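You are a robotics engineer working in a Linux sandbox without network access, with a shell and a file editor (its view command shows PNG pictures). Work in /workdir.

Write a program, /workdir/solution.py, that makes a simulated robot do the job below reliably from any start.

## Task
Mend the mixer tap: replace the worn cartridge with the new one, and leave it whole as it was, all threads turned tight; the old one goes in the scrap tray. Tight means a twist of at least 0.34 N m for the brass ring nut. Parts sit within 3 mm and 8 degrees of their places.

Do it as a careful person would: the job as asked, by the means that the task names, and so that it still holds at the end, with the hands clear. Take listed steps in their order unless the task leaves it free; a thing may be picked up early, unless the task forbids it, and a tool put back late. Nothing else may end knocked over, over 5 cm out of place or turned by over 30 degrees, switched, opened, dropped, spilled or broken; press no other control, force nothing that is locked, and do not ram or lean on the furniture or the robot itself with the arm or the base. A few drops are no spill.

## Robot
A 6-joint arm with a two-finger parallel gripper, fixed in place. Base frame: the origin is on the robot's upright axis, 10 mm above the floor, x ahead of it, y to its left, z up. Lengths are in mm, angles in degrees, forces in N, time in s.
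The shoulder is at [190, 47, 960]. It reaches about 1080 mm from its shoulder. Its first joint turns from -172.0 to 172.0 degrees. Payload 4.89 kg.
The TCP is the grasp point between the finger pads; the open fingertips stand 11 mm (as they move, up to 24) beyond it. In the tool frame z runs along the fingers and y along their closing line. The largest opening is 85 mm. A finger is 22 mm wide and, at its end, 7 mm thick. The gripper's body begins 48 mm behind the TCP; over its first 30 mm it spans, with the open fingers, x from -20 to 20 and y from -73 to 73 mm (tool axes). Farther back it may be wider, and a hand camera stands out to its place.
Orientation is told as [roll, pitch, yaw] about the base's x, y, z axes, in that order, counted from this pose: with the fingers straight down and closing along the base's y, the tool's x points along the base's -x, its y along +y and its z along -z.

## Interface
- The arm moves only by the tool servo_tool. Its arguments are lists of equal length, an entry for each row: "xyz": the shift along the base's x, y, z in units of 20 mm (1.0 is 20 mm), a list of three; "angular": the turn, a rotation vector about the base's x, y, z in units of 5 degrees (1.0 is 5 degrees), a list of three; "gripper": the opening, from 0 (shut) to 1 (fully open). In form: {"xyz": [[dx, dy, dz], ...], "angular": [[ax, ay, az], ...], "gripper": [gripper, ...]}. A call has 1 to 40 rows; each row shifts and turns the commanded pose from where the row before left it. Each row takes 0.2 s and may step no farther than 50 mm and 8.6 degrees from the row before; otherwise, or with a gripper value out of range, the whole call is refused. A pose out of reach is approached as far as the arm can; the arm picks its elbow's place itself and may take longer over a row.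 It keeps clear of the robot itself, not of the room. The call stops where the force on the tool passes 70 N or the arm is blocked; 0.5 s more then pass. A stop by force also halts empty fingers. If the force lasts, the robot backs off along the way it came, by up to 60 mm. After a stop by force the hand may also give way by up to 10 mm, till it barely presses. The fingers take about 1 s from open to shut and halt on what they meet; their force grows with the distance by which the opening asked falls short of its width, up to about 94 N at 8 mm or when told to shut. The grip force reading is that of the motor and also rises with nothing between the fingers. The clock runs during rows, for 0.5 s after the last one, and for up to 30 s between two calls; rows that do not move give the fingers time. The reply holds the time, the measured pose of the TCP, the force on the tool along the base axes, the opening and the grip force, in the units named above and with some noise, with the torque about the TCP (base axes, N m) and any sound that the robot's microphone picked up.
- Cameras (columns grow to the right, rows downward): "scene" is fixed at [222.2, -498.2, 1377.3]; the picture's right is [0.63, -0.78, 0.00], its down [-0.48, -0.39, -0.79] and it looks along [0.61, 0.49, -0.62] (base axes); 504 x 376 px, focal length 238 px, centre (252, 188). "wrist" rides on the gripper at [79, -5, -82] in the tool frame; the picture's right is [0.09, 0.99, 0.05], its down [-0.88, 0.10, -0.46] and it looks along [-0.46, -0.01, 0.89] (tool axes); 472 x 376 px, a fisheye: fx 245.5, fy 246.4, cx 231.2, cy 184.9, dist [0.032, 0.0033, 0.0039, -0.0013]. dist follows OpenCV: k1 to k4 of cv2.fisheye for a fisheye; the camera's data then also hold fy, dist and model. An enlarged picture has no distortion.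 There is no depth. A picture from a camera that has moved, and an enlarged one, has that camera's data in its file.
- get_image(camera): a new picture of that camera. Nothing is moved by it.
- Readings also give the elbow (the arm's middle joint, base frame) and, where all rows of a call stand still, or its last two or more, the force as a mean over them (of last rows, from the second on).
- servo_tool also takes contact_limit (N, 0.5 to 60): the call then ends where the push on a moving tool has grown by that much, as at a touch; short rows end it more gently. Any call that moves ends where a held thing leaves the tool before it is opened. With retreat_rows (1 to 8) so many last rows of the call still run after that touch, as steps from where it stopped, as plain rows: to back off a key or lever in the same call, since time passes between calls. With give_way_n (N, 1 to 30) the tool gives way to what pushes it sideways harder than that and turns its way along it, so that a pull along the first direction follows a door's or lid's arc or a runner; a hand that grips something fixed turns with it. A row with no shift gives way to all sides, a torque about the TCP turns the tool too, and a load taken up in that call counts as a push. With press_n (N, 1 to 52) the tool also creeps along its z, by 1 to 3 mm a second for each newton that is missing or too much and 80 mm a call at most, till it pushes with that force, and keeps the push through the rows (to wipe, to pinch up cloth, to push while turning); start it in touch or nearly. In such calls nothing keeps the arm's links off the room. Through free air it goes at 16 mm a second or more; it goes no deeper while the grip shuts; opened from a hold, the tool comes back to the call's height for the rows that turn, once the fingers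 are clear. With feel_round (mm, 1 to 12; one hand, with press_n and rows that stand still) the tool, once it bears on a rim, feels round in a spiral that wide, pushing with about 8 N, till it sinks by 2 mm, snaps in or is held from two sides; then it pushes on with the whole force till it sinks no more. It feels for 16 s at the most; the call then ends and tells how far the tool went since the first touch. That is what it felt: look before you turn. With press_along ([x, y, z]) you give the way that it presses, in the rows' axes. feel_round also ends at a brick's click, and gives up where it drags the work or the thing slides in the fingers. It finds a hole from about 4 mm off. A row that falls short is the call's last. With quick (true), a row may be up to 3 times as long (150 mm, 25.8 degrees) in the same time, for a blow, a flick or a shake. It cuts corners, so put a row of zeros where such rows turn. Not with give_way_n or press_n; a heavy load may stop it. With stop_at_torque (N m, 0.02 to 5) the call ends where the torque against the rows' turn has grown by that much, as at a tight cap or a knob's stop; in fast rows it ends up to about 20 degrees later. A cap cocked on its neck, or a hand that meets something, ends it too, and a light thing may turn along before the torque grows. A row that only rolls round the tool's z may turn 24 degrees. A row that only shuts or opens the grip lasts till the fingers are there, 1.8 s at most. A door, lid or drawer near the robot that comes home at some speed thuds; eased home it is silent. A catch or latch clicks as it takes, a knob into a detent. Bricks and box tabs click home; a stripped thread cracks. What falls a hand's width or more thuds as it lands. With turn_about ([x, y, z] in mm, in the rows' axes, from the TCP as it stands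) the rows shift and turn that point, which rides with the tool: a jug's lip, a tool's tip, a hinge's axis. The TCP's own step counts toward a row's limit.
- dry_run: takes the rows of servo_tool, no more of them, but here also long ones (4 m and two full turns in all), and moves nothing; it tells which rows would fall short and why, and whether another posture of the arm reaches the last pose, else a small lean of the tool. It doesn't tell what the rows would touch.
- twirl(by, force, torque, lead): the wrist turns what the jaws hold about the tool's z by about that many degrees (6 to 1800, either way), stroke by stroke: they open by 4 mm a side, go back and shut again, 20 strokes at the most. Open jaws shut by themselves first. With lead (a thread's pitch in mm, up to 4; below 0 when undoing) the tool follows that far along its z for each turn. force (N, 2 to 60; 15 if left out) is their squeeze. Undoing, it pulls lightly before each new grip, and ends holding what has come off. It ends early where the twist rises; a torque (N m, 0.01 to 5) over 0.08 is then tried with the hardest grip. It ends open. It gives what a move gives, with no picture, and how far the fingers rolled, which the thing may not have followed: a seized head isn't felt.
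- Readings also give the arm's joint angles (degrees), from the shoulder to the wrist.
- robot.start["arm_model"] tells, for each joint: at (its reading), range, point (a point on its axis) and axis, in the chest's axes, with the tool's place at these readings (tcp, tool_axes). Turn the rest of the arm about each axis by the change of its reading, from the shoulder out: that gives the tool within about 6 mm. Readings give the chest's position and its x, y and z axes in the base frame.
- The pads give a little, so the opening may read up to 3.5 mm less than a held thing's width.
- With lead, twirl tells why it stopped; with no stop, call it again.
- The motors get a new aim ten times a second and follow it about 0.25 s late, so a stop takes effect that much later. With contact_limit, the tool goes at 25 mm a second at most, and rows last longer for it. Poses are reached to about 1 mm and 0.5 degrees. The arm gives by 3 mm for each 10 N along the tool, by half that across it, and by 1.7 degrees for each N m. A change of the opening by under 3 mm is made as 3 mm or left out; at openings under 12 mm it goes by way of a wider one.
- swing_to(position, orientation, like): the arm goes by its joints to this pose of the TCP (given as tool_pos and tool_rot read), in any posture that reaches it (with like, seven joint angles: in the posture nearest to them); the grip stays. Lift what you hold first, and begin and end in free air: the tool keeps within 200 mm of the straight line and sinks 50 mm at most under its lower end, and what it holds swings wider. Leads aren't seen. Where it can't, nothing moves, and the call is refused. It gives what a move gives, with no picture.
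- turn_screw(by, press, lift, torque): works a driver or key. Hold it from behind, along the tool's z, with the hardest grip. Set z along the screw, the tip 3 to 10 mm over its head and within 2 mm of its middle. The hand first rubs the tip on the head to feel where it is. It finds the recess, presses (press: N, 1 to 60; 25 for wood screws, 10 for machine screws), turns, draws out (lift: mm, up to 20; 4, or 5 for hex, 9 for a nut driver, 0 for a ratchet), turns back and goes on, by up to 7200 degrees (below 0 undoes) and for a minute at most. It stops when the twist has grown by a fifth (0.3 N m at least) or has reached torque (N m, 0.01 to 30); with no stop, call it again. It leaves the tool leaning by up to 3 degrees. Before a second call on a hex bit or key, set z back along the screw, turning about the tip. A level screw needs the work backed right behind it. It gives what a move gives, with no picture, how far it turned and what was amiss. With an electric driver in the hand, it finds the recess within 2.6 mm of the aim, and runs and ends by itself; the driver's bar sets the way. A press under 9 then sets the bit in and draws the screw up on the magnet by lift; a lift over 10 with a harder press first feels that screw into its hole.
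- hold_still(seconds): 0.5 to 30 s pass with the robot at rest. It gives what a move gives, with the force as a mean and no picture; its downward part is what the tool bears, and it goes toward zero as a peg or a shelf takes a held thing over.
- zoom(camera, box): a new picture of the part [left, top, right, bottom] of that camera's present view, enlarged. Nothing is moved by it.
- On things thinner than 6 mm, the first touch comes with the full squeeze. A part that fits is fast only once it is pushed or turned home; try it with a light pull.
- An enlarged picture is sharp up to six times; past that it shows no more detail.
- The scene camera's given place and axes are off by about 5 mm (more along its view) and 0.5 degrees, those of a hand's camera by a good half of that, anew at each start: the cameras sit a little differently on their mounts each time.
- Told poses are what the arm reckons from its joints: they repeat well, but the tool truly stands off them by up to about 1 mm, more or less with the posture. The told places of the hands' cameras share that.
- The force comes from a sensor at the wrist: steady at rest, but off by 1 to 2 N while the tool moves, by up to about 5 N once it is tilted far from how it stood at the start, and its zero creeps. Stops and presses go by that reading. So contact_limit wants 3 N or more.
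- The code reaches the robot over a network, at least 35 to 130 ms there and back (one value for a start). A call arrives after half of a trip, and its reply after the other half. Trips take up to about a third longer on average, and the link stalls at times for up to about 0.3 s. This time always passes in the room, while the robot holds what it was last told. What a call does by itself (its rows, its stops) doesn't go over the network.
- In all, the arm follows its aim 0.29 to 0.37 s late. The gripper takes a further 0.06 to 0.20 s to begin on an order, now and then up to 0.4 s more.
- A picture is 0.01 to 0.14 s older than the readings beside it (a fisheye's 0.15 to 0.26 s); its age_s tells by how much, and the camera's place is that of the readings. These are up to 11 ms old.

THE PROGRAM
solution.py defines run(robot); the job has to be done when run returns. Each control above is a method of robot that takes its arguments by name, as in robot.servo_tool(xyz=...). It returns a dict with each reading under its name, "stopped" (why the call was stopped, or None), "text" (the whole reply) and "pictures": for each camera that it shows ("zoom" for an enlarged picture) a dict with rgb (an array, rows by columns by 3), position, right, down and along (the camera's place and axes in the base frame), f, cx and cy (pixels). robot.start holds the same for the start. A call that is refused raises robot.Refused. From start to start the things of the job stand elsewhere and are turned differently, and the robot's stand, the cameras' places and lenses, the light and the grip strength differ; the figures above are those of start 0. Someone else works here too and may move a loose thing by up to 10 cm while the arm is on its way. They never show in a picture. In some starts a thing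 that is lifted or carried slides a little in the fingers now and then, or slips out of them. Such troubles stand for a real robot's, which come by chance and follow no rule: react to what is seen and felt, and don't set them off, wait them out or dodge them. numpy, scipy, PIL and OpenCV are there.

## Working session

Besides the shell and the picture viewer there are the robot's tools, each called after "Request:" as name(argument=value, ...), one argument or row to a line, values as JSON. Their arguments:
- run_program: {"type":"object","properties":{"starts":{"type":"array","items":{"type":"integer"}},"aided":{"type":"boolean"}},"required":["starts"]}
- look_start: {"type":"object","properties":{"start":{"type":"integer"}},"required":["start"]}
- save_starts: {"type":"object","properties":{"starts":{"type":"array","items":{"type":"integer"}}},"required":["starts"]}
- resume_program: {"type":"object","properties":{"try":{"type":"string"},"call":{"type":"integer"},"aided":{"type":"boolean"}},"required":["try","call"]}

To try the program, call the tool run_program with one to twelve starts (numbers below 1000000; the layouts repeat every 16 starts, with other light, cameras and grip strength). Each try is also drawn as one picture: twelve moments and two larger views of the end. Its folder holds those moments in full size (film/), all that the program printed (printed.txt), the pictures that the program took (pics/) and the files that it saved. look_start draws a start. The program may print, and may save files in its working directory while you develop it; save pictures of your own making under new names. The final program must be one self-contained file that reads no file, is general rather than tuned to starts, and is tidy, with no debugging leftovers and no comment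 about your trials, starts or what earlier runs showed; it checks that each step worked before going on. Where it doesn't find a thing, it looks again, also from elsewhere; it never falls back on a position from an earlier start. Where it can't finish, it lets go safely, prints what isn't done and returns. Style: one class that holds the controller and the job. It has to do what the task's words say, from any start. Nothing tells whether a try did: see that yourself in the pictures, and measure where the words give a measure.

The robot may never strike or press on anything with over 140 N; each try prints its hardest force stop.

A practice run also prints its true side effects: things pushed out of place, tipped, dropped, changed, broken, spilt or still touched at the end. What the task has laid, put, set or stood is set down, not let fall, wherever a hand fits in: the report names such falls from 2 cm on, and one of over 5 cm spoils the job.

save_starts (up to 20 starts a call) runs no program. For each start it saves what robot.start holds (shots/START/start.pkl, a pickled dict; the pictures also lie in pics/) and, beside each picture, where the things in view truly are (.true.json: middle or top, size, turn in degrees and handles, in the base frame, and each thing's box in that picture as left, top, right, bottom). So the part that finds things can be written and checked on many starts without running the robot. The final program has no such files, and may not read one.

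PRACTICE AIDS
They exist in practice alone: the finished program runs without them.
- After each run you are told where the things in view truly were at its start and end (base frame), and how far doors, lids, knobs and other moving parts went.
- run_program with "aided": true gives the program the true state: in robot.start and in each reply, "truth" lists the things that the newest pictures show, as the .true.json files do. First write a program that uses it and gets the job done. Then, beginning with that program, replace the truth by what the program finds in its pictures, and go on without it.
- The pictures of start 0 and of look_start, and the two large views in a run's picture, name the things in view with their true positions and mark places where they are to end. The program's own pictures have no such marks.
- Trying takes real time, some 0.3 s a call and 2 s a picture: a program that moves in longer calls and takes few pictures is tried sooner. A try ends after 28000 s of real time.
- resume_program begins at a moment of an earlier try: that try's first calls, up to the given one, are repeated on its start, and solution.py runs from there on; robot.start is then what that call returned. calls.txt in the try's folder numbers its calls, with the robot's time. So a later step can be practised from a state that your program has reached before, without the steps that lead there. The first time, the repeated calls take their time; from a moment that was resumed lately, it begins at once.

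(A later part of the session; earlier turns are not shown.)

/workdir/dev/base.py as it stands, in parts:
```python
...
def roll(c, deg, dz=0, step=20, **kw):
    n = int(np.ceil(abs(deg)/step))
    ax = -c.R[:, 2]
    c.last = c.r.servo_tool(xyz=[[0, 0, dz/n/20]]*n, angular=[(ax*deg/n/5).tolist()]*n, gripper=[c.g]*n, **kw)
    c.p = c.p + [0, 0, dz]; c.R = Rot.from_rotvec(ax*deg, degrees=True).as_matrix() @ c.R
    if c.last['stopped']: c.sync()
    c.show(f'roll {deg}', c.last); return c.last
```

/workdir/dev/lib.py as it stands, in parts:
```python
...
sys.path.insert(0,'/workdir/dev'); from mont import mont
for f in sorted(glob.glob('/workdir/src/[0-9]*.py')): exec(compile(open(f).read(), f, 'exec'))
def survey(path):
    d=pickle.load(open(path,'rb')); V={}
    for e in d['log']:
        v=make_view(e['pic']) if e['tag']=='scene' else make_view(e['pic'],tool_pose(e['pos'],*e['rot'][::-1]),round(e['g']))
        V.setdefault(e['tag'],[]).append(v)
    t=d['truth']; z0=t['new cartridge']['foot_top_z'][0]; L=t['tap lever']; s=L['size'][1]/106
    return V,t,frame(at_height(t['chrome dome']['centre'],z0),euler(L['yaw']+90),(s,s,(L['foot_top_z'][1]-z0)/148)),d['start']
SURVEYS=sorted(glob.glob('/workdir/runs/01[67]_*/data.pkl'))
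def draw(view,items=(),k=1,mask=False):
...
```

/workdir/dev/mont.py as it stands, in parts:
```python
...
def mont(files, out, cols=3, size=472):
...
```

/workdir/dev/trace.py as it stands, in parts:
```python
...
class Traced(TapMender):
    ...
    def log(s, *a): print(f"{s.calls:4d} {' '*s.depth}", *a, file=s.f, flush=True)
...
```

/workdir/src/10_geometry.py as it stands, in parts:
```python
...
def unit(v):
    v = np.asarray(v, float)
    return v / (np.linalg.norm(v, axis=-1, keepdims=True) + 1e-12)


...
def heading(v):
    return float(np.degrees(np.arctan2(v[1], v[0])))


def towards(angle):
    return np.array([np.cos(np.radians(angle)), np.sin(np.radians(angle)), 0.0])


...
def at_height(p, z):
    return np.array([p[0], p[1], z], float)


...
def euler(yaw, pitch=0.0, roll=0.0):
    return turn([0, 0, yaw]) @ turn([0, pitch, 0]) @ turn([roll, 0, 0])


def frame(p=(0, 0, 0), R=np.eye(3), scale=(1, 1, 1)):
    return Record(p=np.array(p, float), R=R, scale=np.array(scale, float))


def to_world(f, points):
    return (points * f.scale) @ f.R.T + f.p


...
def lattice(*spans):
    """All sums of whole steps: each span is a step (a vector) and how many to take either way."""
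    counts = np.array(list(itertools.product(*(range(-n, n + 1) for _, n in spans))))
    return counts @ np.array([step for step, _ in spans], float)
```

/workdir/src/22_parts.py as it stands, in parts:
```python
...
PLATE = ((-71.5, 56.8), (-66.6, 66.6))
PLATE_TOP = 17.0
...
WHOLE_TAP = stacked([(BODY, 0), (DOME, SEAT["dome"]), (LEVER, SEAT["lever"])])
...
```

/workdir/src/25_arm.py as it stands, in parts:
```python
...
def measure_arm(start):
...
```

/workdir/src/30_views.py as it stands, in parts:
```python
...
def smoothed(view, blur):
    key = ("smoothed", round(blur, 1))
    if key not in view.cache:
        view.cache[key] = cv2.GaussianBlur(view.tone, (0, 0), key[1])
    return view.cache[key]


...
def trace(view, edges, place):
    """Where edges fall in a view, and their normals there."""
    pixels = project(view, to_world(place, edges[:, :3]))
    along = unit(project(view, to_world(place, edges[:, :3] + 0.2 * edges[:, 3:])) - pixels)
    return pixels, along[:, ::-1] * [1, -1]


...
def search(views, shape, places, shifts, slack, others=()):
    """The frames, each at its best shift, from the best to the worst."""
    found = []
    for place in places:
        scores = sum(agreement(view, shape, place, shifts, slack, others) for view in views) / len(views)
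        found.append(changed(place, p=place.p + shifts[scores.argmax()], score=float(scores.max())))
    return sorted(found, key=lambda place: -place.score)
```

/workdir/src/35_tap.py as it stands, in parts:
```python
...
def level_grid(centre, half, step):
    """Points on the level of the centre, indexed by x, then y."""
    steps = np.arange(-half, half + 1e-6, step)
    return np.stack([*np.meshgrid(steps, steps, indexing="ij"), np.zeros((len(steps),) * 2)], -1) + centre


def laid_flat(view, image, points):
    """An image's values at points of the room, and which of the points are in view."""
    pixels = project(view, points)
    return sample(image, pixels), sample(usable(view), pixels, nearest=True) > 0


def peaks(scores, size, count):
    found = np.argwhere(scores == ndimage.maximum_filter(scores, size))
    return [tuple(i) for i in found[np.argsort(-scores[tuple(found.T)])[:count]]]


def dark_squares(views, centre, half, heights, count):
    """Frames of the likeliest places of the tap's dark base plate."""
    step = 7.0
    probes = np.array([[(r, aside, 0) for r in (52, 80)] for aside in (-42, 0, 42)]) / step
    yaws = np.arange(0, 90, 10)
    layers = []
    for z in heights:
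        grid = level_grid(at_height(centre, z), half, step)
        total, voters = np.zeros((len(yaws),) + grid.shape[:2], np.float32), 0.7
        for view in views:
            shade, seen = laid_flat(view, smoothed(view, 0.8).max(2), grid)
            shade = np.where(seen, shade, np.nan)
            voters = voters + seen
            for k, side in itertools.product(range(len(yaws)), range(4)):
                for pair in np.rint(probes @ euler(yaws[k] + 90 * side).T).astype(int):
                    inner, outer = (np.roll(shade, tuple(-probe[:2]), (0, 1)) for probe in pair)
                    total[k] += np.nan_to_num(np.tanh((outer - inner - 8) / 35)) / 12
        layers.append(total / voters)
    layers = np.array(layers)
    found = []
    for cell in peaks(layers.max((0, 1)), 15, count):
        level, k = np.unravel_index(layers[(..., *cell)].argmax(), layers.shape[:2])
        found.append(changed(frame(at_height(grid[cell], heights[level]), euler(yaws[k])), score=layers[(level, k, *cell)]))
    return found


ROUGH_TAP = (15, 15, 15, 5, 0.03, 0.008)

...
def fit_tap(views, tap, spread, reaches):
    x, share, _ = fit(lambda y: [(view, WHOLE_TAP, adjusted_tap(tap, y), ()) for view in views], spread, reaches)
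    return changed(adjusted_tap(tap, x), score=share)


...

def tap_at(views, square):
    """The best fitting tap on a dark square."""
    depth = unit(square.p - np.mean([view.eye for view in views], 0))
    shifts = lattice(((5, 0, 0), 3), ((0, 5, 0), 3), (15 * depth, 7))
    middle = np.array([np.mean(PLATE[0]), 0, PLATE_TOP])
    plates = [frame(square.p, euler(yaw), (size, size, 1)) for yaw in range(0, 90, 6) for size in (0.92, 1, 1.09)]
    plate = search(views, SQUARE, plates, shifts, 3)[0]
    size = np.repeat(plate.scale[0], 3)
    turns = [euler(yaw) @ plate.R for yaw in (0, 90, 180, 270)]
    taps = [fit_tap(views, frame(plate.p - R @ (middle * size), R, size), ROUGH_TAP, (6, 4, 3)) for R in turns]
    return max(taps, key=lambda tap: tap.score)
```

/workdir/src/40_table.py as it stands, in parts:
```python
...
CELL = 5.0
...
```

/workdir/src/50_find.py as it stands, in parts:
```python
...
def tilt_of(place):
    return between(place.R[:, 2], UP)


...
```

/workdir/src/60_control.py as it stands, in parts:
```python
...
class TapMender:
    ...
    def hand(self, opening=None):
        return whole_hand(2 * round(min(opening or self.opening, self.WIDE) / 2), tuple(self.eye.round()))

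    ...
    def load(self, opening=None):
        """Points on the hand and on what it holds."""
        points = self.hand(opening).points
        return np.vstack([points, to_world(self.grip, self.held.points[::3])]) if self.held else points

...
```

```bash
cd /workdir; cut -c1-170 runs/018_start0/log.txt | grep -v " \. \[" | head -150; cat runs/018_start2/log.txt | cut -c1-260 | head
```

```text
   0  survey
   6   = find_tap <[ 892.7 -178.   751. ] t0 y4>
  27  tap <[ 887.9 -179.   753.3] t0 y4> [100.2 100.2 100.6] 0.70 mount [ 1.  -0.9 -2.1  0.2  0.2 -0.1] ERR [-0.1  1.   1.8] tilt 0/0 yaw -0 tray <[816.   10.1 767.3] t0 
  27  take_off lever
  27   find lever
  33     = search_tap <[ 888.3 -179.1  869.2] t1 y4 s0.74>
  33    = inspect lever True <[ 888.3 -179.1  869.2] t1 y4 s0.74> v17 ERR [0.2 0.7 1.8] tilt 1/0 yaw -0
  33   pick_up lever
  33    = choose_grasp [<[ 888.1 -179.2  893.9] t179 y154> 16 0]
  35    = recheck lever True <[ 888.  -179.3  869.1] t1 y4 s0.77> v19 ERR [-0.1  0.5  1.6] tilt 1/0 yaw 0
  36    = touch_down 0.8
  41    = check_grip lever 1.2 <[ 888.6 -178.9  898.4] t1 y5 s0.72> v20 ERR [0.5 0.6 0.8] tilt 1/0 yaw 1
  41   = pick_up 0
  41   set_down
  43    = check_grip lever 1.0 <[ 797.1 -324.3  769.5] t0 y-14 s0.73> v21 ERR [-0.   0.1  1.5] tilt 0/1 yaw 1
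  46    = touch_down 9.1
  49  = take_off False
  49  take_off lever
  49   find lever
  54     = search_round <[ 797.7 -323.9  754. ] t1 y-16 s0.79>
  54    = inspect lever True <[ 797.7 -323.9  754. ] t1 y-16 s0.79> v22 ERR [0.7 0.6 1.7] tilt 1/0 yaw -1
  54  = take_off True
  54  take_off dome
  54   find dome
  59     = search_tap <[ 888.1 -179.   825.9] t1 y3 s0.90>
  59    = inspect dome True <[ 888.1 -179.   825.9] t1 y3 s0.90> v24 ERR [-0.1  0.9  1.1] tilt 1/0 yaw -1
  59   pick_up dome
  59    = choose_grasp [<[ 887.8 -179.1  852.6] t179 y153> 16 0]
  62    = recheck dome True <[ 887.6 -178.5  826.5] t0 y3 s0.85> v26 ERR [-0.5  1.4  1.7] tilt 0/0 yaw -1
  63    = touch_down 1.0
  68    = check_grip dome 0.9 <[ 887.4 -179.4  895.8] t0 y3 s0.83> v27 ERR [-0.7  0.7  2.1] tilt 0/0 yaw -1
  68   = pick_up 0
  68   set_down
  70    = check_grip dome 0.5 <[ 748.  -119.4  770.3] t0 y0 s0.86> v28 ERR [-0.1  0.7  1.6] tilt 0/0 yaw -1
  75    = touch_down 9.3
  78  = take_off False
  78  take_off dome
  78   find dome
  83     = search_round <[ 748.8 -118.5  753.3] t0 y-0 s0.93>
  83    = inspect dome True <[ 748.8 -118.5  753.3] t0 y-0 s0.93> v29 ERR [-0.3  0.4  1.6] tilt 0/0 yaw -1
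  83  = take_off True
  83  take_off ring nut
  83   find ring nut
  88     = search_tap <[ 887.7 -179.   831.1] t1 y5 s0.85>
  88    = inspect ring nut True <[ 887.7 -179.   831.1] t1 y5 s0.85> v31 ERR [-0.2  1.   1.9] tilt 1/0 yaw 1
  88   unscrew
  88    = stroke [-155 155]
  92    = touch_down 0.6
 115    = check_grip ring nut 1.0 <[ 886.9 -178.1  896.4] t1 y5 s0.85> v33 ERR [-1.   0.8  1.2] tilt 1/0 yaw 1
 115   set_down
 118    = check_grip ring nut 0.5 <[ 772.2 -423.7  768.7] t0 y-9 s0.83> v34 ERR [-0.9  1.3  1.4] tilt 0/1 yaw 1
 123    = touch_down 8.7
 126  = take_off False
 126  take_off ring nut
 126   find ring nut
 131     = search_round <[ 773.9 -424.3  753.8] t0 y1 s0.86>
 131    = inspect ring nut True <[ 773.9 -424.3  753.8] t0 y1 s0.86> v35 ERR [-0.2  0.7  1.6] tilt 0/0 yaw -4
 131  = take_off True
 131  scrap
 131   find worn cartridge
 137     = search_tap <[ 887.9 -178.9  817. ] t0 y4 s0.83>
 137    = inspect worn cartridge True <[ 887.9 -178.9  817. ] t0 y4 s0.83> v37 ERR [-0.3  1.1  1.9] tilt 0/0 yaw -0
 137   pick_up worn cartridge
 137    = choose_grasp [<[ 887.7 -178.9  878.4] t180 y154> 16 0]
 139    = recheck worn cartridge True <[ 887.8 -179.2  816.8] t0 y5 s0.83> v39 ERR [-0.3  0.9  1.7] tilt 0/0 yaw 1
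 140    = touch_down 0.4
 145    = check_grip worn cartridge 0.8 <[ 888.2 -178.6  851.8] t0 y4 s0.75> v40 ERR [0.2 0.4 1.7] tilt 0/0 yaw -0
 145   = pick_up 0
 145   set_down 0 in_tray=True
 147    = check_grip worn cartridge 0.5 <[816.3   9.7 796.9] t0 y15 s0.78> v41 ERR [0.3 0.8 1.8] tilt 0/0 yaw -0
 152    = touch_down 9.7
 155  = scrap False
 155  scrap
 155   find worn cartridge
 161     = search_round <[817.   10.3 757.3] t0 y2 s0.80>
 161    = inspect worn cartridge True <[817.   10.3 757.3] t0 y16 s0.80> v42 ERR [-0.2  1.2  1.3] tilt 0/0 yaw 0
 161  = scrap True
 161  put_on new cartridge
 161   find new cartridge
 167     = search_round <[ 933.4 -262.5  753.4] t0 y2 s0.80>
 167    = inspect new cartridge True <[ 933.4 -262.5  753.4] t0 y58 s0.80> v44 ERR [0.2 1.4 1.3] tilt 0/0 yaw 0
 167   = proud inf
 167   offer new cartridge
 167    pick_up new cartridge f
 167     = choose_grasp [<[ 930.1 -260.9  816.4] t170 y148> 16 None]
 169     = recheck new cartridge True <[ 933.  -262.6  753.1] t0 y58 s0.89> v46 ERR [-0.1  1.4  1. ] tilt 0/0 yaw -0
 171     = touch_down 0.9
 174     = check_grip new cartridge 0.9 <[ 933.5 -261.7  767.1] t0 y58 s0.84> v47 ERR [0.5 1.3 2. ] tilt 0/0 yaw 0
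 176    = check_grip new cartridge 1.4 <[ 889.1 -180.   853.3] t2 y4 s0.76> v48 ERR [ 0.  -0.1  1.2] tilt 2/0 yaw 0
 195    find_slots 880.2
 199  = put_on False
 199  put_on new cartridge
 199   find new cartridge
 204     = search_tap <[ 887.6 -178.5  817. ] t0 y4 s0.85>
 204    = inspect new cartridge True <[ 887.6 -178.5  817. ] t0 y4 s0.85> v49 ERR [-0.5  0.5  1.9] tilt 0/0 yaw 0
 204   = proud 0.4
 204  = put_on True
 204  put_on ring nut
 204   find ring nut
 209     = search_round <[ 774.  -424.3  753.5] t0 y1 s0.84>
 209    = inspect ring nut True <[ 774.  -424.3  753.5] t0 y1 s0.84> v51 ERR [0.  0.7 1.3] tilt 0/0 yaw -4
 209   = proud inf
 209   offer ring nut
 209    pick_up ring nut f
 209     = choose_grasp [<[ 774.  -424.2  777.8] t180 y106> 16 None]
 211     = recheck ring nut True <[ 774.4 -425.4  752.4] t0 y1 s0.87> v53 ERR [ 0.3 -0.3  0.1] tilt 0/0 yaw -4
 213     = touch_down 1.2
 216     = check_grip ring nut 0.7 <[ 775.1 -425.1  766.9] t0 y1 s0.82> v54 ERR [ 1.1 -0.   0.7] tilt 0/0 yaw -4
 218    = check_grip ring nut 0.9 <[ 887.9 -178.5  905.9] t0 y49 s0.82> v55 ERR [0.8 0.5 1.6] tilt 0/0 yaw -7
 223    = touch_down 0.4
 224    = check_grip ring nut 0.7 <[ 888.8 -179.5  877.2] t0 y49 s0.82> v56 ERR [0.7 0.6 1. ] tilt 0/0 yaw -7
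 251  = put_on False
 251  put_on ring nut
 251   find ring nut
 256     = search_tap <[ 887.7 -179.   834.5] t1 y5 s0.86>
 256    = inspect ring nut True <[ 887.7 -179.   834.5] t1 y5 s0.86> v57 ERR [-0.2  1.   1.3] tilt 1/0 yaw -6
 256   = proud 3.6
 256   screw_on
 256    = stroke [-155 155]
 263    = touch_down 0.5
 283   = screw_on True
 283  = put_on False
 283  put_on ring nut
 283   find ring nut
 288     = search_tap <[ 887.8 -178.9  831. ] t0 y5 s0.85>
 288    = inspect ring nut True <[ 887.8 -178.9  831. ] t0 y5 s0.85> v59 ERR [-0.1  1.2  1.8] tilt 0/0 yaw -5
 288   = proud 0.0
 288  = put_on True
 288  put_on dome
 288   find dome
 294     = search_round <[ 748.7 -118.5  753.3] t0 y0 s0.93>
 294    = inspect dome True <[ 748.7 -118.5  753.3] t0 y0 s0.93> v61 ERR [-0.4  0.5  1.6] tilt 0/0 yaw -1
 294   = proud inf
 294   offer dome
 294    pick_up dome f
 294     = choose_grasp [<[ 749.4 -120.   781.5] t170 y120> 16 None]
 296     = recheck dome False <[ 748.7 -118.5  753.3] t0 y0 s0.93> v63 ERR [ 30.6 -78.5   1.6] tilt 0/0 yaw -5
 296     !! pick_up the dome has been moved
 296    !! offer the dome has been moved
 296   !! put_on the dome has been moved
 296  recover
 298  put_on dome
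 298   find dome
 303     = search_round <[ 762.  -136.7  760.3] t55 y55 s0.34>
 303    = inspect dome False None v64 truth [718.0, -40.0, 771.0] 0
 304    guesses dome
 306     = search_round <[717.9 -38.7 752.4] t0 y0 s0.76>
 306    = guesses [<[717.9 -38.7 752.4] t0 y0 s0.76>]
 310     = search_round <[718.  -39.2 753.5] t0 y-0 s0.95>
 310    = inspect dome True <[718.  -39.2 753.5] t0 y-0 s0.95> v68 ERR [-0.1  0.8  1.8] tilt 0/0 yaw -5
   0  survey
  23    . [  55.3 -549.7 1228.1] off [33.7 -1.  -0.7] F [ 0.5 -0.1  0.6] T [0.06, 0.09, -0.04] g 85.3 0.1 out of reach out of reach, approached as far as the arm can: row 6 (row 6: the arm would meet the robot's body; short by 31.0 mm and 3.0 degree
  34    !! find_tap the tap wasn't found
  34   !! survey the tap wasn't found
  34  recover
  36  Traceback (most recent call last):
  File "solution.py", line 1834, in run
    try: job.mend()
         ~~~~~~~~^^
  File "solution.py", line 1762, in mend
```

View /workdir/runs/018_start0/film.png

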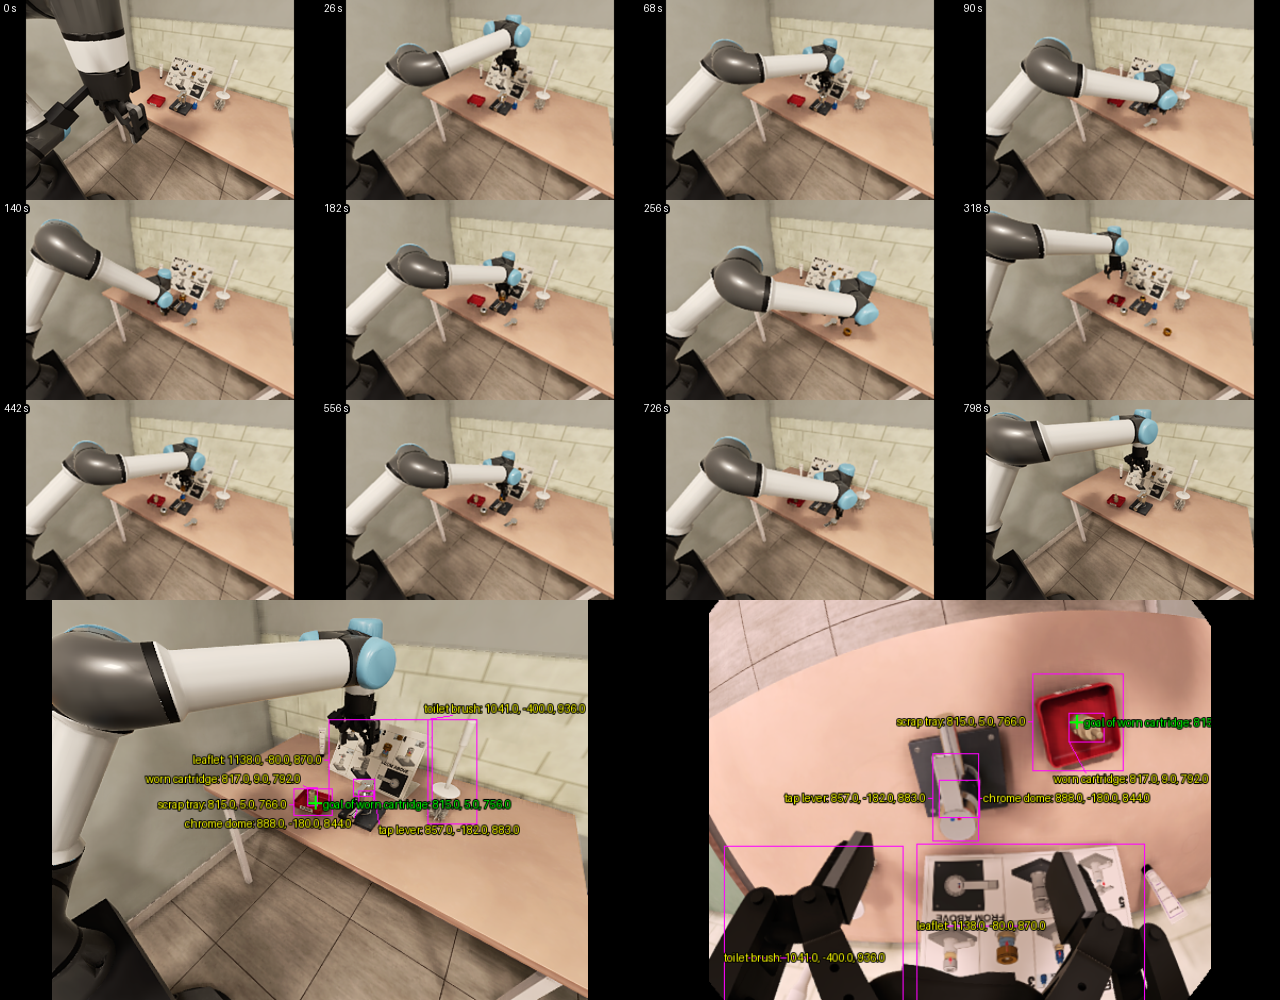

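```bash
cd /workdir; cat >> dev/lib.py <<'EOF'
np.set_printoptions(suppress=True,linewidth=220,precision=1)
def trace_of(run):
    d=Record(**pickle.load(open(glob.glob(f'/workdir/runs/{run}/trace.pkl')[0],'rb')))
    def V(i):
        v=Record(**d.views[i]); v.rgb=cv2.imdecode(v.jpg,1); v.tone=np.log(v.rgb.astype(np.float32)+30)*100; v.cache={}; return v
    d.V=V
    if d.chart: d.chart.grid=level_grid(d.tap.p,550,CELL)
    return d
def brief(x): return f"<{x.p} t{tilt_of(x):.0f} y{heading(x.R[:, 0]):.0f} s{getattr(x,'share',0):.2f} q{getattr(x,'score',0):.2f}>"
EOF
cat > /tmp/t.py <<'EOF'
exec(open('/workdir/dev/lib.py').read())
d=trace_of('018_start2'); views=[d.V(0),d.V(1)]; table=d.start['tool_pos'][2]-350; arm=measure_arm(d.start)
b=heading((views[0].hand.p+views[1].hand.p)/2-arm.root); print(b)
for q in dark_squares(views,arm.root+750*towards(b),420,table+np.arange(-120,141,20),4):
    t=tap_at(views,q); print(brief(q),brief(t),t.scale*100)
    if 'T' not in dir() or t.score>T.score: T=t
t=fit_tap([views[0],d.V(2)],T,ROUGH_TAP,(6,4,2,2)); print(brief(t))
mont([draw(d.V(i),[(WHOLE_TAP,t)],2) for i in range(3)],'pics/m.png',3,600)
EOF
python3 /tmp/t.py; cut -c1-150 runs/018_start0/log.txt | awk '($1>=176 && $1<=196) || ($1>=225&&$1<=283) || $1>=320' | grep -v "search_\|find " | cut -c1-150 | head -90
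```

```text
 176    = check_grip new cartridge 1.4 <[ 889.1 -180.   853.3] t2 y4 s0.76> v48 ERR [ 0.  -0.1  1.2] tilt 2/0 yaw 0
 186    . [ 887.4 -176.5  894.5] off [ 0.2 -0.1  2.6] F [-0.9  0.1  5.1] T [-0.06, -0.06, 0.02] g 24.1 33.1 
 187    . [ 887.4 -176.6  891.3] off [ 0.2 -0.2  2.9] F [-0.6 -0.4  5.2] T [-0.03, -0.04, 0.02] g 24.1 32.9 
 188    . [ 887.5 -176.5  889.1] off [ 0.3 -0.1  4.2] F [-1.2 -0.1  8.1] T [-0.07, 0.04, 0.0] g 24.1 32.8 
 189    . [ 887.5 -176.5  885.2] off [ 0.3 -0.1  3.8] F [-0.4 -0.7  7.8] T [-0.11, 0.11, 0.01] g 24.1 32.6 
 190    . [ 887.4 -176.3  881.7] off [0.2 0.1 3.8] F [-0.4  0.1  7.8] T [-0.14, 0.04, 0.02] g 24.1 33.1 
 191    . [ 887.2 -176.2  880.2] off [-0.   0.2  5.8] F [-1.2  0.2 10.8] T [-0.16, 0.09, 0.01] g 24.1 33.3 
 192    . [ 887.3 -176.1  880.1] off [0.1 0.3 8.5] F [-2.   0.7 15. ] T [-0.15, 0.16, 0.0] g 24.1 33.5 
 193    . [ 887.3 -176.   880.1] off [ 0.2  0.3 10. ] F [-2.7  1.  18.4] T [-0.17, 0.17, 0.0] g 24.1 32.7 
 194    . [ 887.1 -175.9  880. ] off [ 0.3  0.3 10.9] F [ 0.8  0.6 19.7] T [-0.25, 0.15, -0.02] g 24.1 33.1 
 195    . [ 887.2 -175.9  880. ] off [ 0.4  0.3 11.9] F [-1.   2.2 21.5] T [-0.2, 0.19, -0.02] g 24.1 32.8 
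 195    find_slots 880.2
 244    . [ 888.8 -180.1  858.3] off [ 0.8 -0.5  1.5] F [ 1.1 -2.1  3.7] T [-0.13, -0.01, 0.03] g 45.5 35.4 
 245    . [ 888.8 -180.1  858.3] off [ 0.7 -0.3  3.4] F [ 1.  -2.2  7. ] T [-0.13, 0.11, 0.02] g 45.5 36.0 
 246    . [ 888.8 -180.1  858.3] off [ 0.6 -0.2  4.4] F [-1.8 -0.3  9.7] T [-0.12, 0.02, 0.01] g 45.5 35.5 
 247    . [ 888.8 -180.1  858.3] off [ 0.6 -0.2  5.4] F [-2.3 -0.1 11.3] T [-0.07, 0.06, 0.0] g 45.5 36.2 
 251  = put_on False
 251  put_on ring nut
 256    = inspect ring nut True <[ 887.7 -179.   834.5] t1 y5 s0.86> v57 ERR [-0.2  1.   1.3] tilt 1/0 yaw -6
 256   = proud 3.6
 256   screw_on
 256    = stroke [-155 155]
 263    = touch_down 0.5
 265    . [ 887.6 -179.4  859.1] off [-0.3 -0.4  1.7] F [-4.1 -1.   3.6] T [-0.04, -0.09, 0.04] g 45.5 34.2 
 266    . [ 887.6 -179.5  858. ] off [-0.3 -0.5  1.9] F [-3.  -2.8  1.7] T [0.35, -0.16, 0.03] g 45.5 34.3 
 267    . [ 887.6 -179.5  858. ] off [-0.3 -0.5  1.9] F [-3.3 -1.3  2.5] T [0.54, -0.08, 0.04] g 45.5 33.7 
 271    . [ 887.4 -179.3  859.2] off [-0.5 -0.3  3.1] F [-2.7 -0.9  3.4] T [-0.01, 0.15, -0.01] g 45.1 24.8 
 273    . [ 887.5 -179.4  857.9] off [-0.4 -0.4  3.1] F [-2.8 -1.4  2.6] T [0.09, 0.06, 0.04] g 45.1 24.6 
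 277    . [ 887.6 -179.1  859. ] off [-0.3 -0.1  4.2] F [-3.9 -0.4  3.8] T [-0.15, -0.03, 0.05] g 45.5 31.3 
 278    . [ 887.6 -179.4  857.9] off [-0.3 -0.4  4.4] F [-0.5 -0.6  1.5] T [-0.05, -0.01, -0.36] g 45.5 30.8 stopped in row 38: the torque grew by the
 281    . [ 887.4 -179.3  857.5] off [-0.2  0.1 -0.4] F [0.3 0.2 0.3] T [0.01, -0.02, 0.02] g 67.3 0.1 the twist at the wrist rose to the torque asked
 283   = screw_on True
 283  = put_on False
 283  put_on ring nut
 320    = check_grip dome 0.6 <[ 888.4 -179.6  901.5] t0 y49 s0.86> v72 ERR [0.5 1.4 1.7] tilt 0/1 yaw -5
 324    = touch_down 0.4
 325    = check_grip dome 0.4 <[ 888.  -179.1  872.9] t0 y49 s0.86> v73 ERR [0.  1.  2.2] tilt 0/1 yaw -5
 341    . [ 890.4 -174.   856.2] off [-0.2  0.1  2.7] F [-0.5  0.1  4.4] T [0.0, -0.16, 0.02] g 50.3 31.3  heard: snap
 345  = put_on False
 345  put_on dome
 350    = inspect dome True <[ 887.8 -179.3  826.1] t0 y3 s0.90> v74 ERR [-0.3  0.8  1.4] tilt 0/0 yaw -6
 350   = proud -0.4
 350  = put_on True
 350  put_on lever
 355    = inspect lever True <[ 797.9 -323.9  753.8] t1 y-16 s0.80> v76 ERR [0.9 0.5 1.3] tilt 1/0 yaw -1
 355   = proud inf
 355   offer lever
 355    pick_up lever f
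 355     = choose_grasp [<[ 797.6 -323.8  778.4] t179 y134> 16 None]
 357     = recheck lever True <[ 798.1 -323.8  753.4] t1 y-16 s0.85> v78 ERR [1.1 0.7 0.9] tilt 1/0 yaw -1
 359     = touch_down 0.4
 362     = check_grip lever 1.4 <[ 798.6 -323.9  767.1] t1 y-15 s0.73> v79 ERR [0.5 0.3 0.5] tilt 1/0 yaw -0
 364    = check_grip lever 1.2 <[ 887.7 -178.   906.1] t1 y4 s0.72> v80 ERR [-0.1  0.6  1.1] tilt 1/1 yaw 0
 375    . [ 888.3 -179.4  911.7] off [ 0.6 -0.   2.1] F [-1.1  0.9  3.5] T [0.07, -0.02, 0.03] g 44.0 35.6 
 380    . [ 888.  -179.1  895.5] off [0.3 0.3 3.4] F [-1.   0.3  5. ] T [0.08, -0.07, 0.01] g 44.0 35.2 
 381    . [ 888.  -179.1  895.4] off [0.3 0.3 6.8] F [-2.   0.8 10.6] T [0.07, -0.07, 0.01] g 44.0 35.4 
 382    . [ 888.1 -179.1  895.3] off [0.5 0.2 9.6] F [-2.4  1.7 15.8] T [-0.02, -0.05, 0.02] g 44.0 35.7 
 383    . [ 887.5 -179.4  894.3] off [ 0.1 -0.2  9.8] F [-3.2  1.6 16.6] T [0.16, -0.15, 0.04] g 44.0 35.5  heard: snap
 387  = put_on False
 387  put_on lever
 393    = inspect lever True <[ 887.7 -178.8  869.5] t0 y4 s0.74> v81 ERR [-0.3  1.1  2.2] tilt 0/0 yaw -0
 393   = proud 0.5
 393  = put_on TrueTraceback (most recent call last):
  File "/tmp/t.py", line 1, in <module>
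    exec(open('/workdir/dev/lib.py').read())
    ~~~~^^^^^^^^^^^^^^^^^^^^^^^^^^^^^^^^^^^^
  File "<string>", line 3, in <module>
  File "/workdir/src/70_handling.py", line 4
    def level_under(self, spot):
IndentationError: unexpected indent
```

View /workdir/pics/m.png

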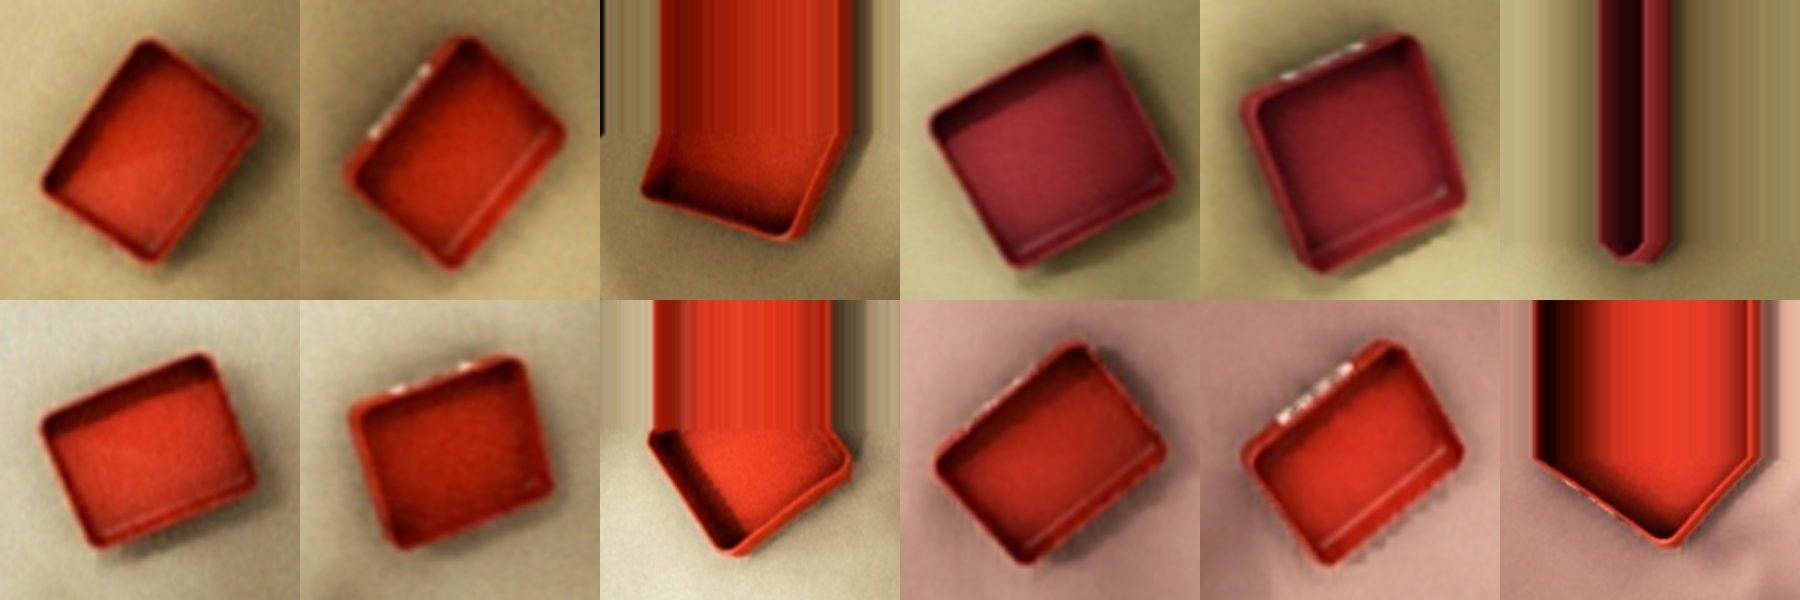

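```bash
cd /workdir; python3 - <<'EOF'
s=open('dev/lib.py').read()
s=s.replace("for f in sorted(glob.glob('/workdir/src/[0-9]*.py')): exec(compile(open(f).read(), f, 'exec'))","open('/tmp/all.py','w').write(''.join(open(f).read() for f in sorted(glob.glob('/workdir/src/[0-9]*.py')))); exec(compile(open('/tmp/all.py').read(),'/tmp/all.py','exec'))")
open('dev/lib.py','w').write(s)
EOF
python3 /tmp/t.py
```

```text
-13.450430776994068
<[ 376.4 -244.5  838.8] t0 y70 s0.00 q0.58> <[ 390.1 -222.4  844.4] t0 y-169 s0.00 q0.17> [98.1 98.1 97.2]
<[ 726.4 -328.5  738.8] t0 y0 s0.00 q0.52> <[ 724.1 -333.4  745.7] t0 y-1 s0.00 q0.24> [108.1 108.1 111.6]
<[ 369.4 -125.5  778.8] t0 y80 s0.00 q0.44> <[ 364.3 -106.9  689.1] t0 y118 s0.00 q0.13> [100.1 100.1 100.1]
<[ 971.4 -496.5  778.8] t0 y30 s0.00 q0.40> <[ 911.8 -453.2  824.4] t0 y78 s0.00 q0.18> [108.4 108.4 108.4]
<[ 722.3 -332.5  748.4] t0 y-0 s0.00 q0.21>
```

View /workdir/pics/m.png

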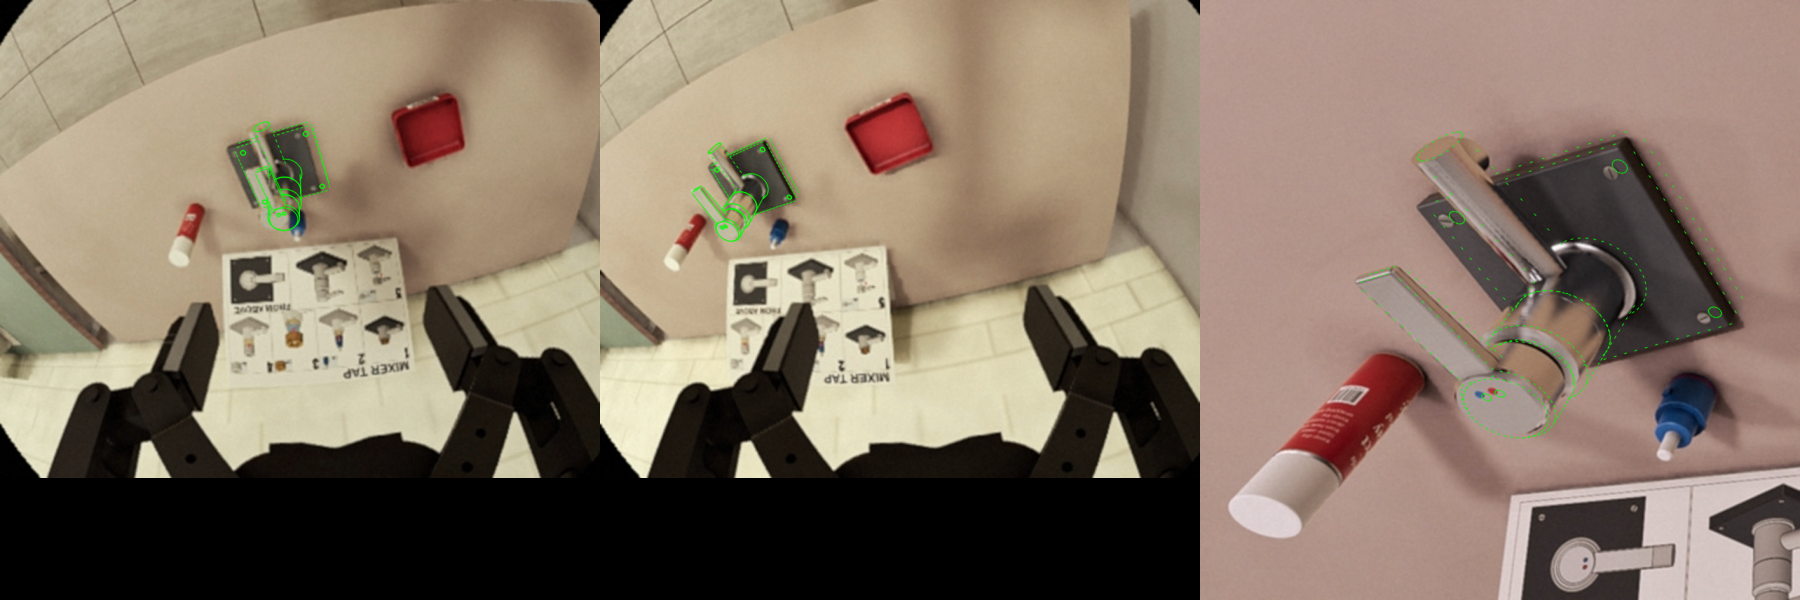

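```bash
cd /workdir; python3 - <<'EOF'
s=open('src/35_tap.py').read()
s=s[:s.index('def tap_at')]+'''def tap_at(views, square):
    """The best fitting tap on a dark square."""
    def on_square(middle, yaw, size):
        return frame(middle - euler(yaw) @ PLATE_MIDDLE * size, euler(yaw), (size,) * 3)

    depth = unit(square - np.mean([view.eye for view in views], 0))
    turns = [on_square(square, yaw, 1.02) for yaw in range(0, 360, 9)]
    taps = []
    for rough in search(views, WHOLE_TAP, turns, lattice(((7, 0, 0), 3), ((0, 7, 0), 3), (22 * depth, 4)), 4)[:3]:
        near = [on_square(to_world(rough, PLATE_MIDDLE), heading(rough.R[:, 0]) + yaw, size)
                for yaw in (-4, 0, 4) for size in (0.9, 0.96, 1.02, 1.08, 1.14)]
        tap = search(views, WHOLE_TAP, near, lattice(((4, 0, 0), 3), ((0, 4, 0), 3), (12 * depth, 3)), 2)[0]
        taps.append(fit_tap(views, tap, ROUGH_TAP, (5, 3, 3)))
    return max(taps, key=lambda tap: tap.score)
'''
s=s.replace('"""Frames of the likeliest places of the tap\'s dark base plate."""','"""The likeliest places of the tap\'s dark base plate."""')
a=s.index('    layers = []\n'); b=s.index('ROUGH_TAP = ')
s=s[:a]+'''    layers = []
    for z in heights:
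        grid = level_grid(at_height(centre, z), half, step)
        total = np.zeros((len(yaws),) + grid.shape[:2], np.float32)
        for view in views:
            shade, seen = laid_flat(view, smoothed(view, 0.8).max(2), grid)
            shade = np.where(seen, shade, np.nan)
            for k, side in itertools.product(range(len(yaws)), range(4)):
                for pair in np.rint(probes @ euler(yaws[k] + 90 * side).T).astype(int):
                    inner, outer = (np.roll(shade, tuple(-probe[:2]), (0, 1)) for probe in pair)
                    total[k] += np.nan_to_num(np.tanh((outer - inner - 8) / 35))
        layers.append(total.max(0))
    return [at_height(grid[cell], heights[np.argmax(layers, 0)[cell]]) for cell in peaks(np.max(layers, 0), 15, count)]


'''+s[b:]
open('src/35_tap.py','w').write(s)
s=open('src/22_parts.py').read()
import re
s=re.sub(r"SQUARE = .*\n","PLATE_MIDDLE = np.array([np.mean(PLATE[0]), 0, PLATE_TOP])\n",s)
open('src/22_parts.py','w').write(s)
EOF
cat > dev/t_tap.py <<'EOF'
exec(open('/workdir/dev/lib.py').read())
cases=[]
for p in SURVEYS:
    V,t,T,s=survey(p); cases.append((p[-16:-9],V['far'],s,T.p))
for r in sys.argv[1:]:
  for f in sorted(glob.glob(f'runs/{r}')):
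    d=trace_of(f[5:]); t={x['name']:x for x in d.start['truth']}; cases.append((f,[d.V(0),d.V(1)],d.start,at_height(t['chrome dome']['centre'],t['chrome dome']['centre'][2]-92)))
for n,views,s,T in cases:
    table=s['tool_pos'][2]-350; arm=measure_arm(s); b=heading((views[0].hand.p+views[1].hand.p)/2-arm.root); t0=time.time()
    q=dark_squares(views,arm.root+750*towards(b),420,table+np.arange(-120,141,20),2); a=[tap_at(views,x) for x in q]
    print(n,q[0]-T,a[0].p-T,[round(x.score,2) for x in a],round(time.time()-t0,1))
EOF
python3 dev/t_tap.py '018_*'
```

```text
start17 [-32.   13.5  22.4] [-3.8  3.8  1.2] [0.48, 0.18] 5.6
start18 [-50.4  21.1  60.7] [ 1.5  2.2 -1.1] [0.57, 0.24] 5.3
start20 [-12.1  -1.6  11.5] [-3.7  1.6 -3.2] [0.6, 0.19] 4.6
start21 [-7.6 -3.3  3.4] [ 3.8  1.9 -0.3] [0.53, 0.26] 5.5
start23 [-28.2  13.5  26.5] [-2.3  6.1  1.1] [0.47, 0.21] 5.7
start24 [-27.3   9.2  22.1] [ 3.7  1.5 -4.9] [0.58, 0.22] 5.7
start25 [-35.3   4.6  28.1] [-1.8 -2.  -3.7] [0.5, 0.15] 6.0
start26 [-59.9  12.1  51.9] [-5.6  1.  -2.7] [0.57, 0.28] 6.1
start27 [-21.6  11.8  18.9] [ 6.  -0.6 -4.6] [0.57, 0.3] 5.9
start28 [-46.9  11.8  46.8] [0.1 2.4 1.1] [0.5, 0.22] 5.5
start29 [-22.7  14.   42.3] [2.1 4.2 2.8] [0.54, 0.23] 5.9
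start30 [  8.    5.3 -24.6] [0.3 4.9 1. ] [0.56, 0.28] 5.7
start31 [  9.5  -7.7 -13.6] [ 2.   0.4 -2. ] [0.51, 0.23] 5.8
runs/018_start0 [-9.5 -6.6 -7.6] [3.6 2.2 0.3] [0.52, 0.27] 5.8
runs/018_start2 [-1.6 22.5 -8.2] [  0.2  -0.2 -12.6] [0.58, 0.22] 5.7
```

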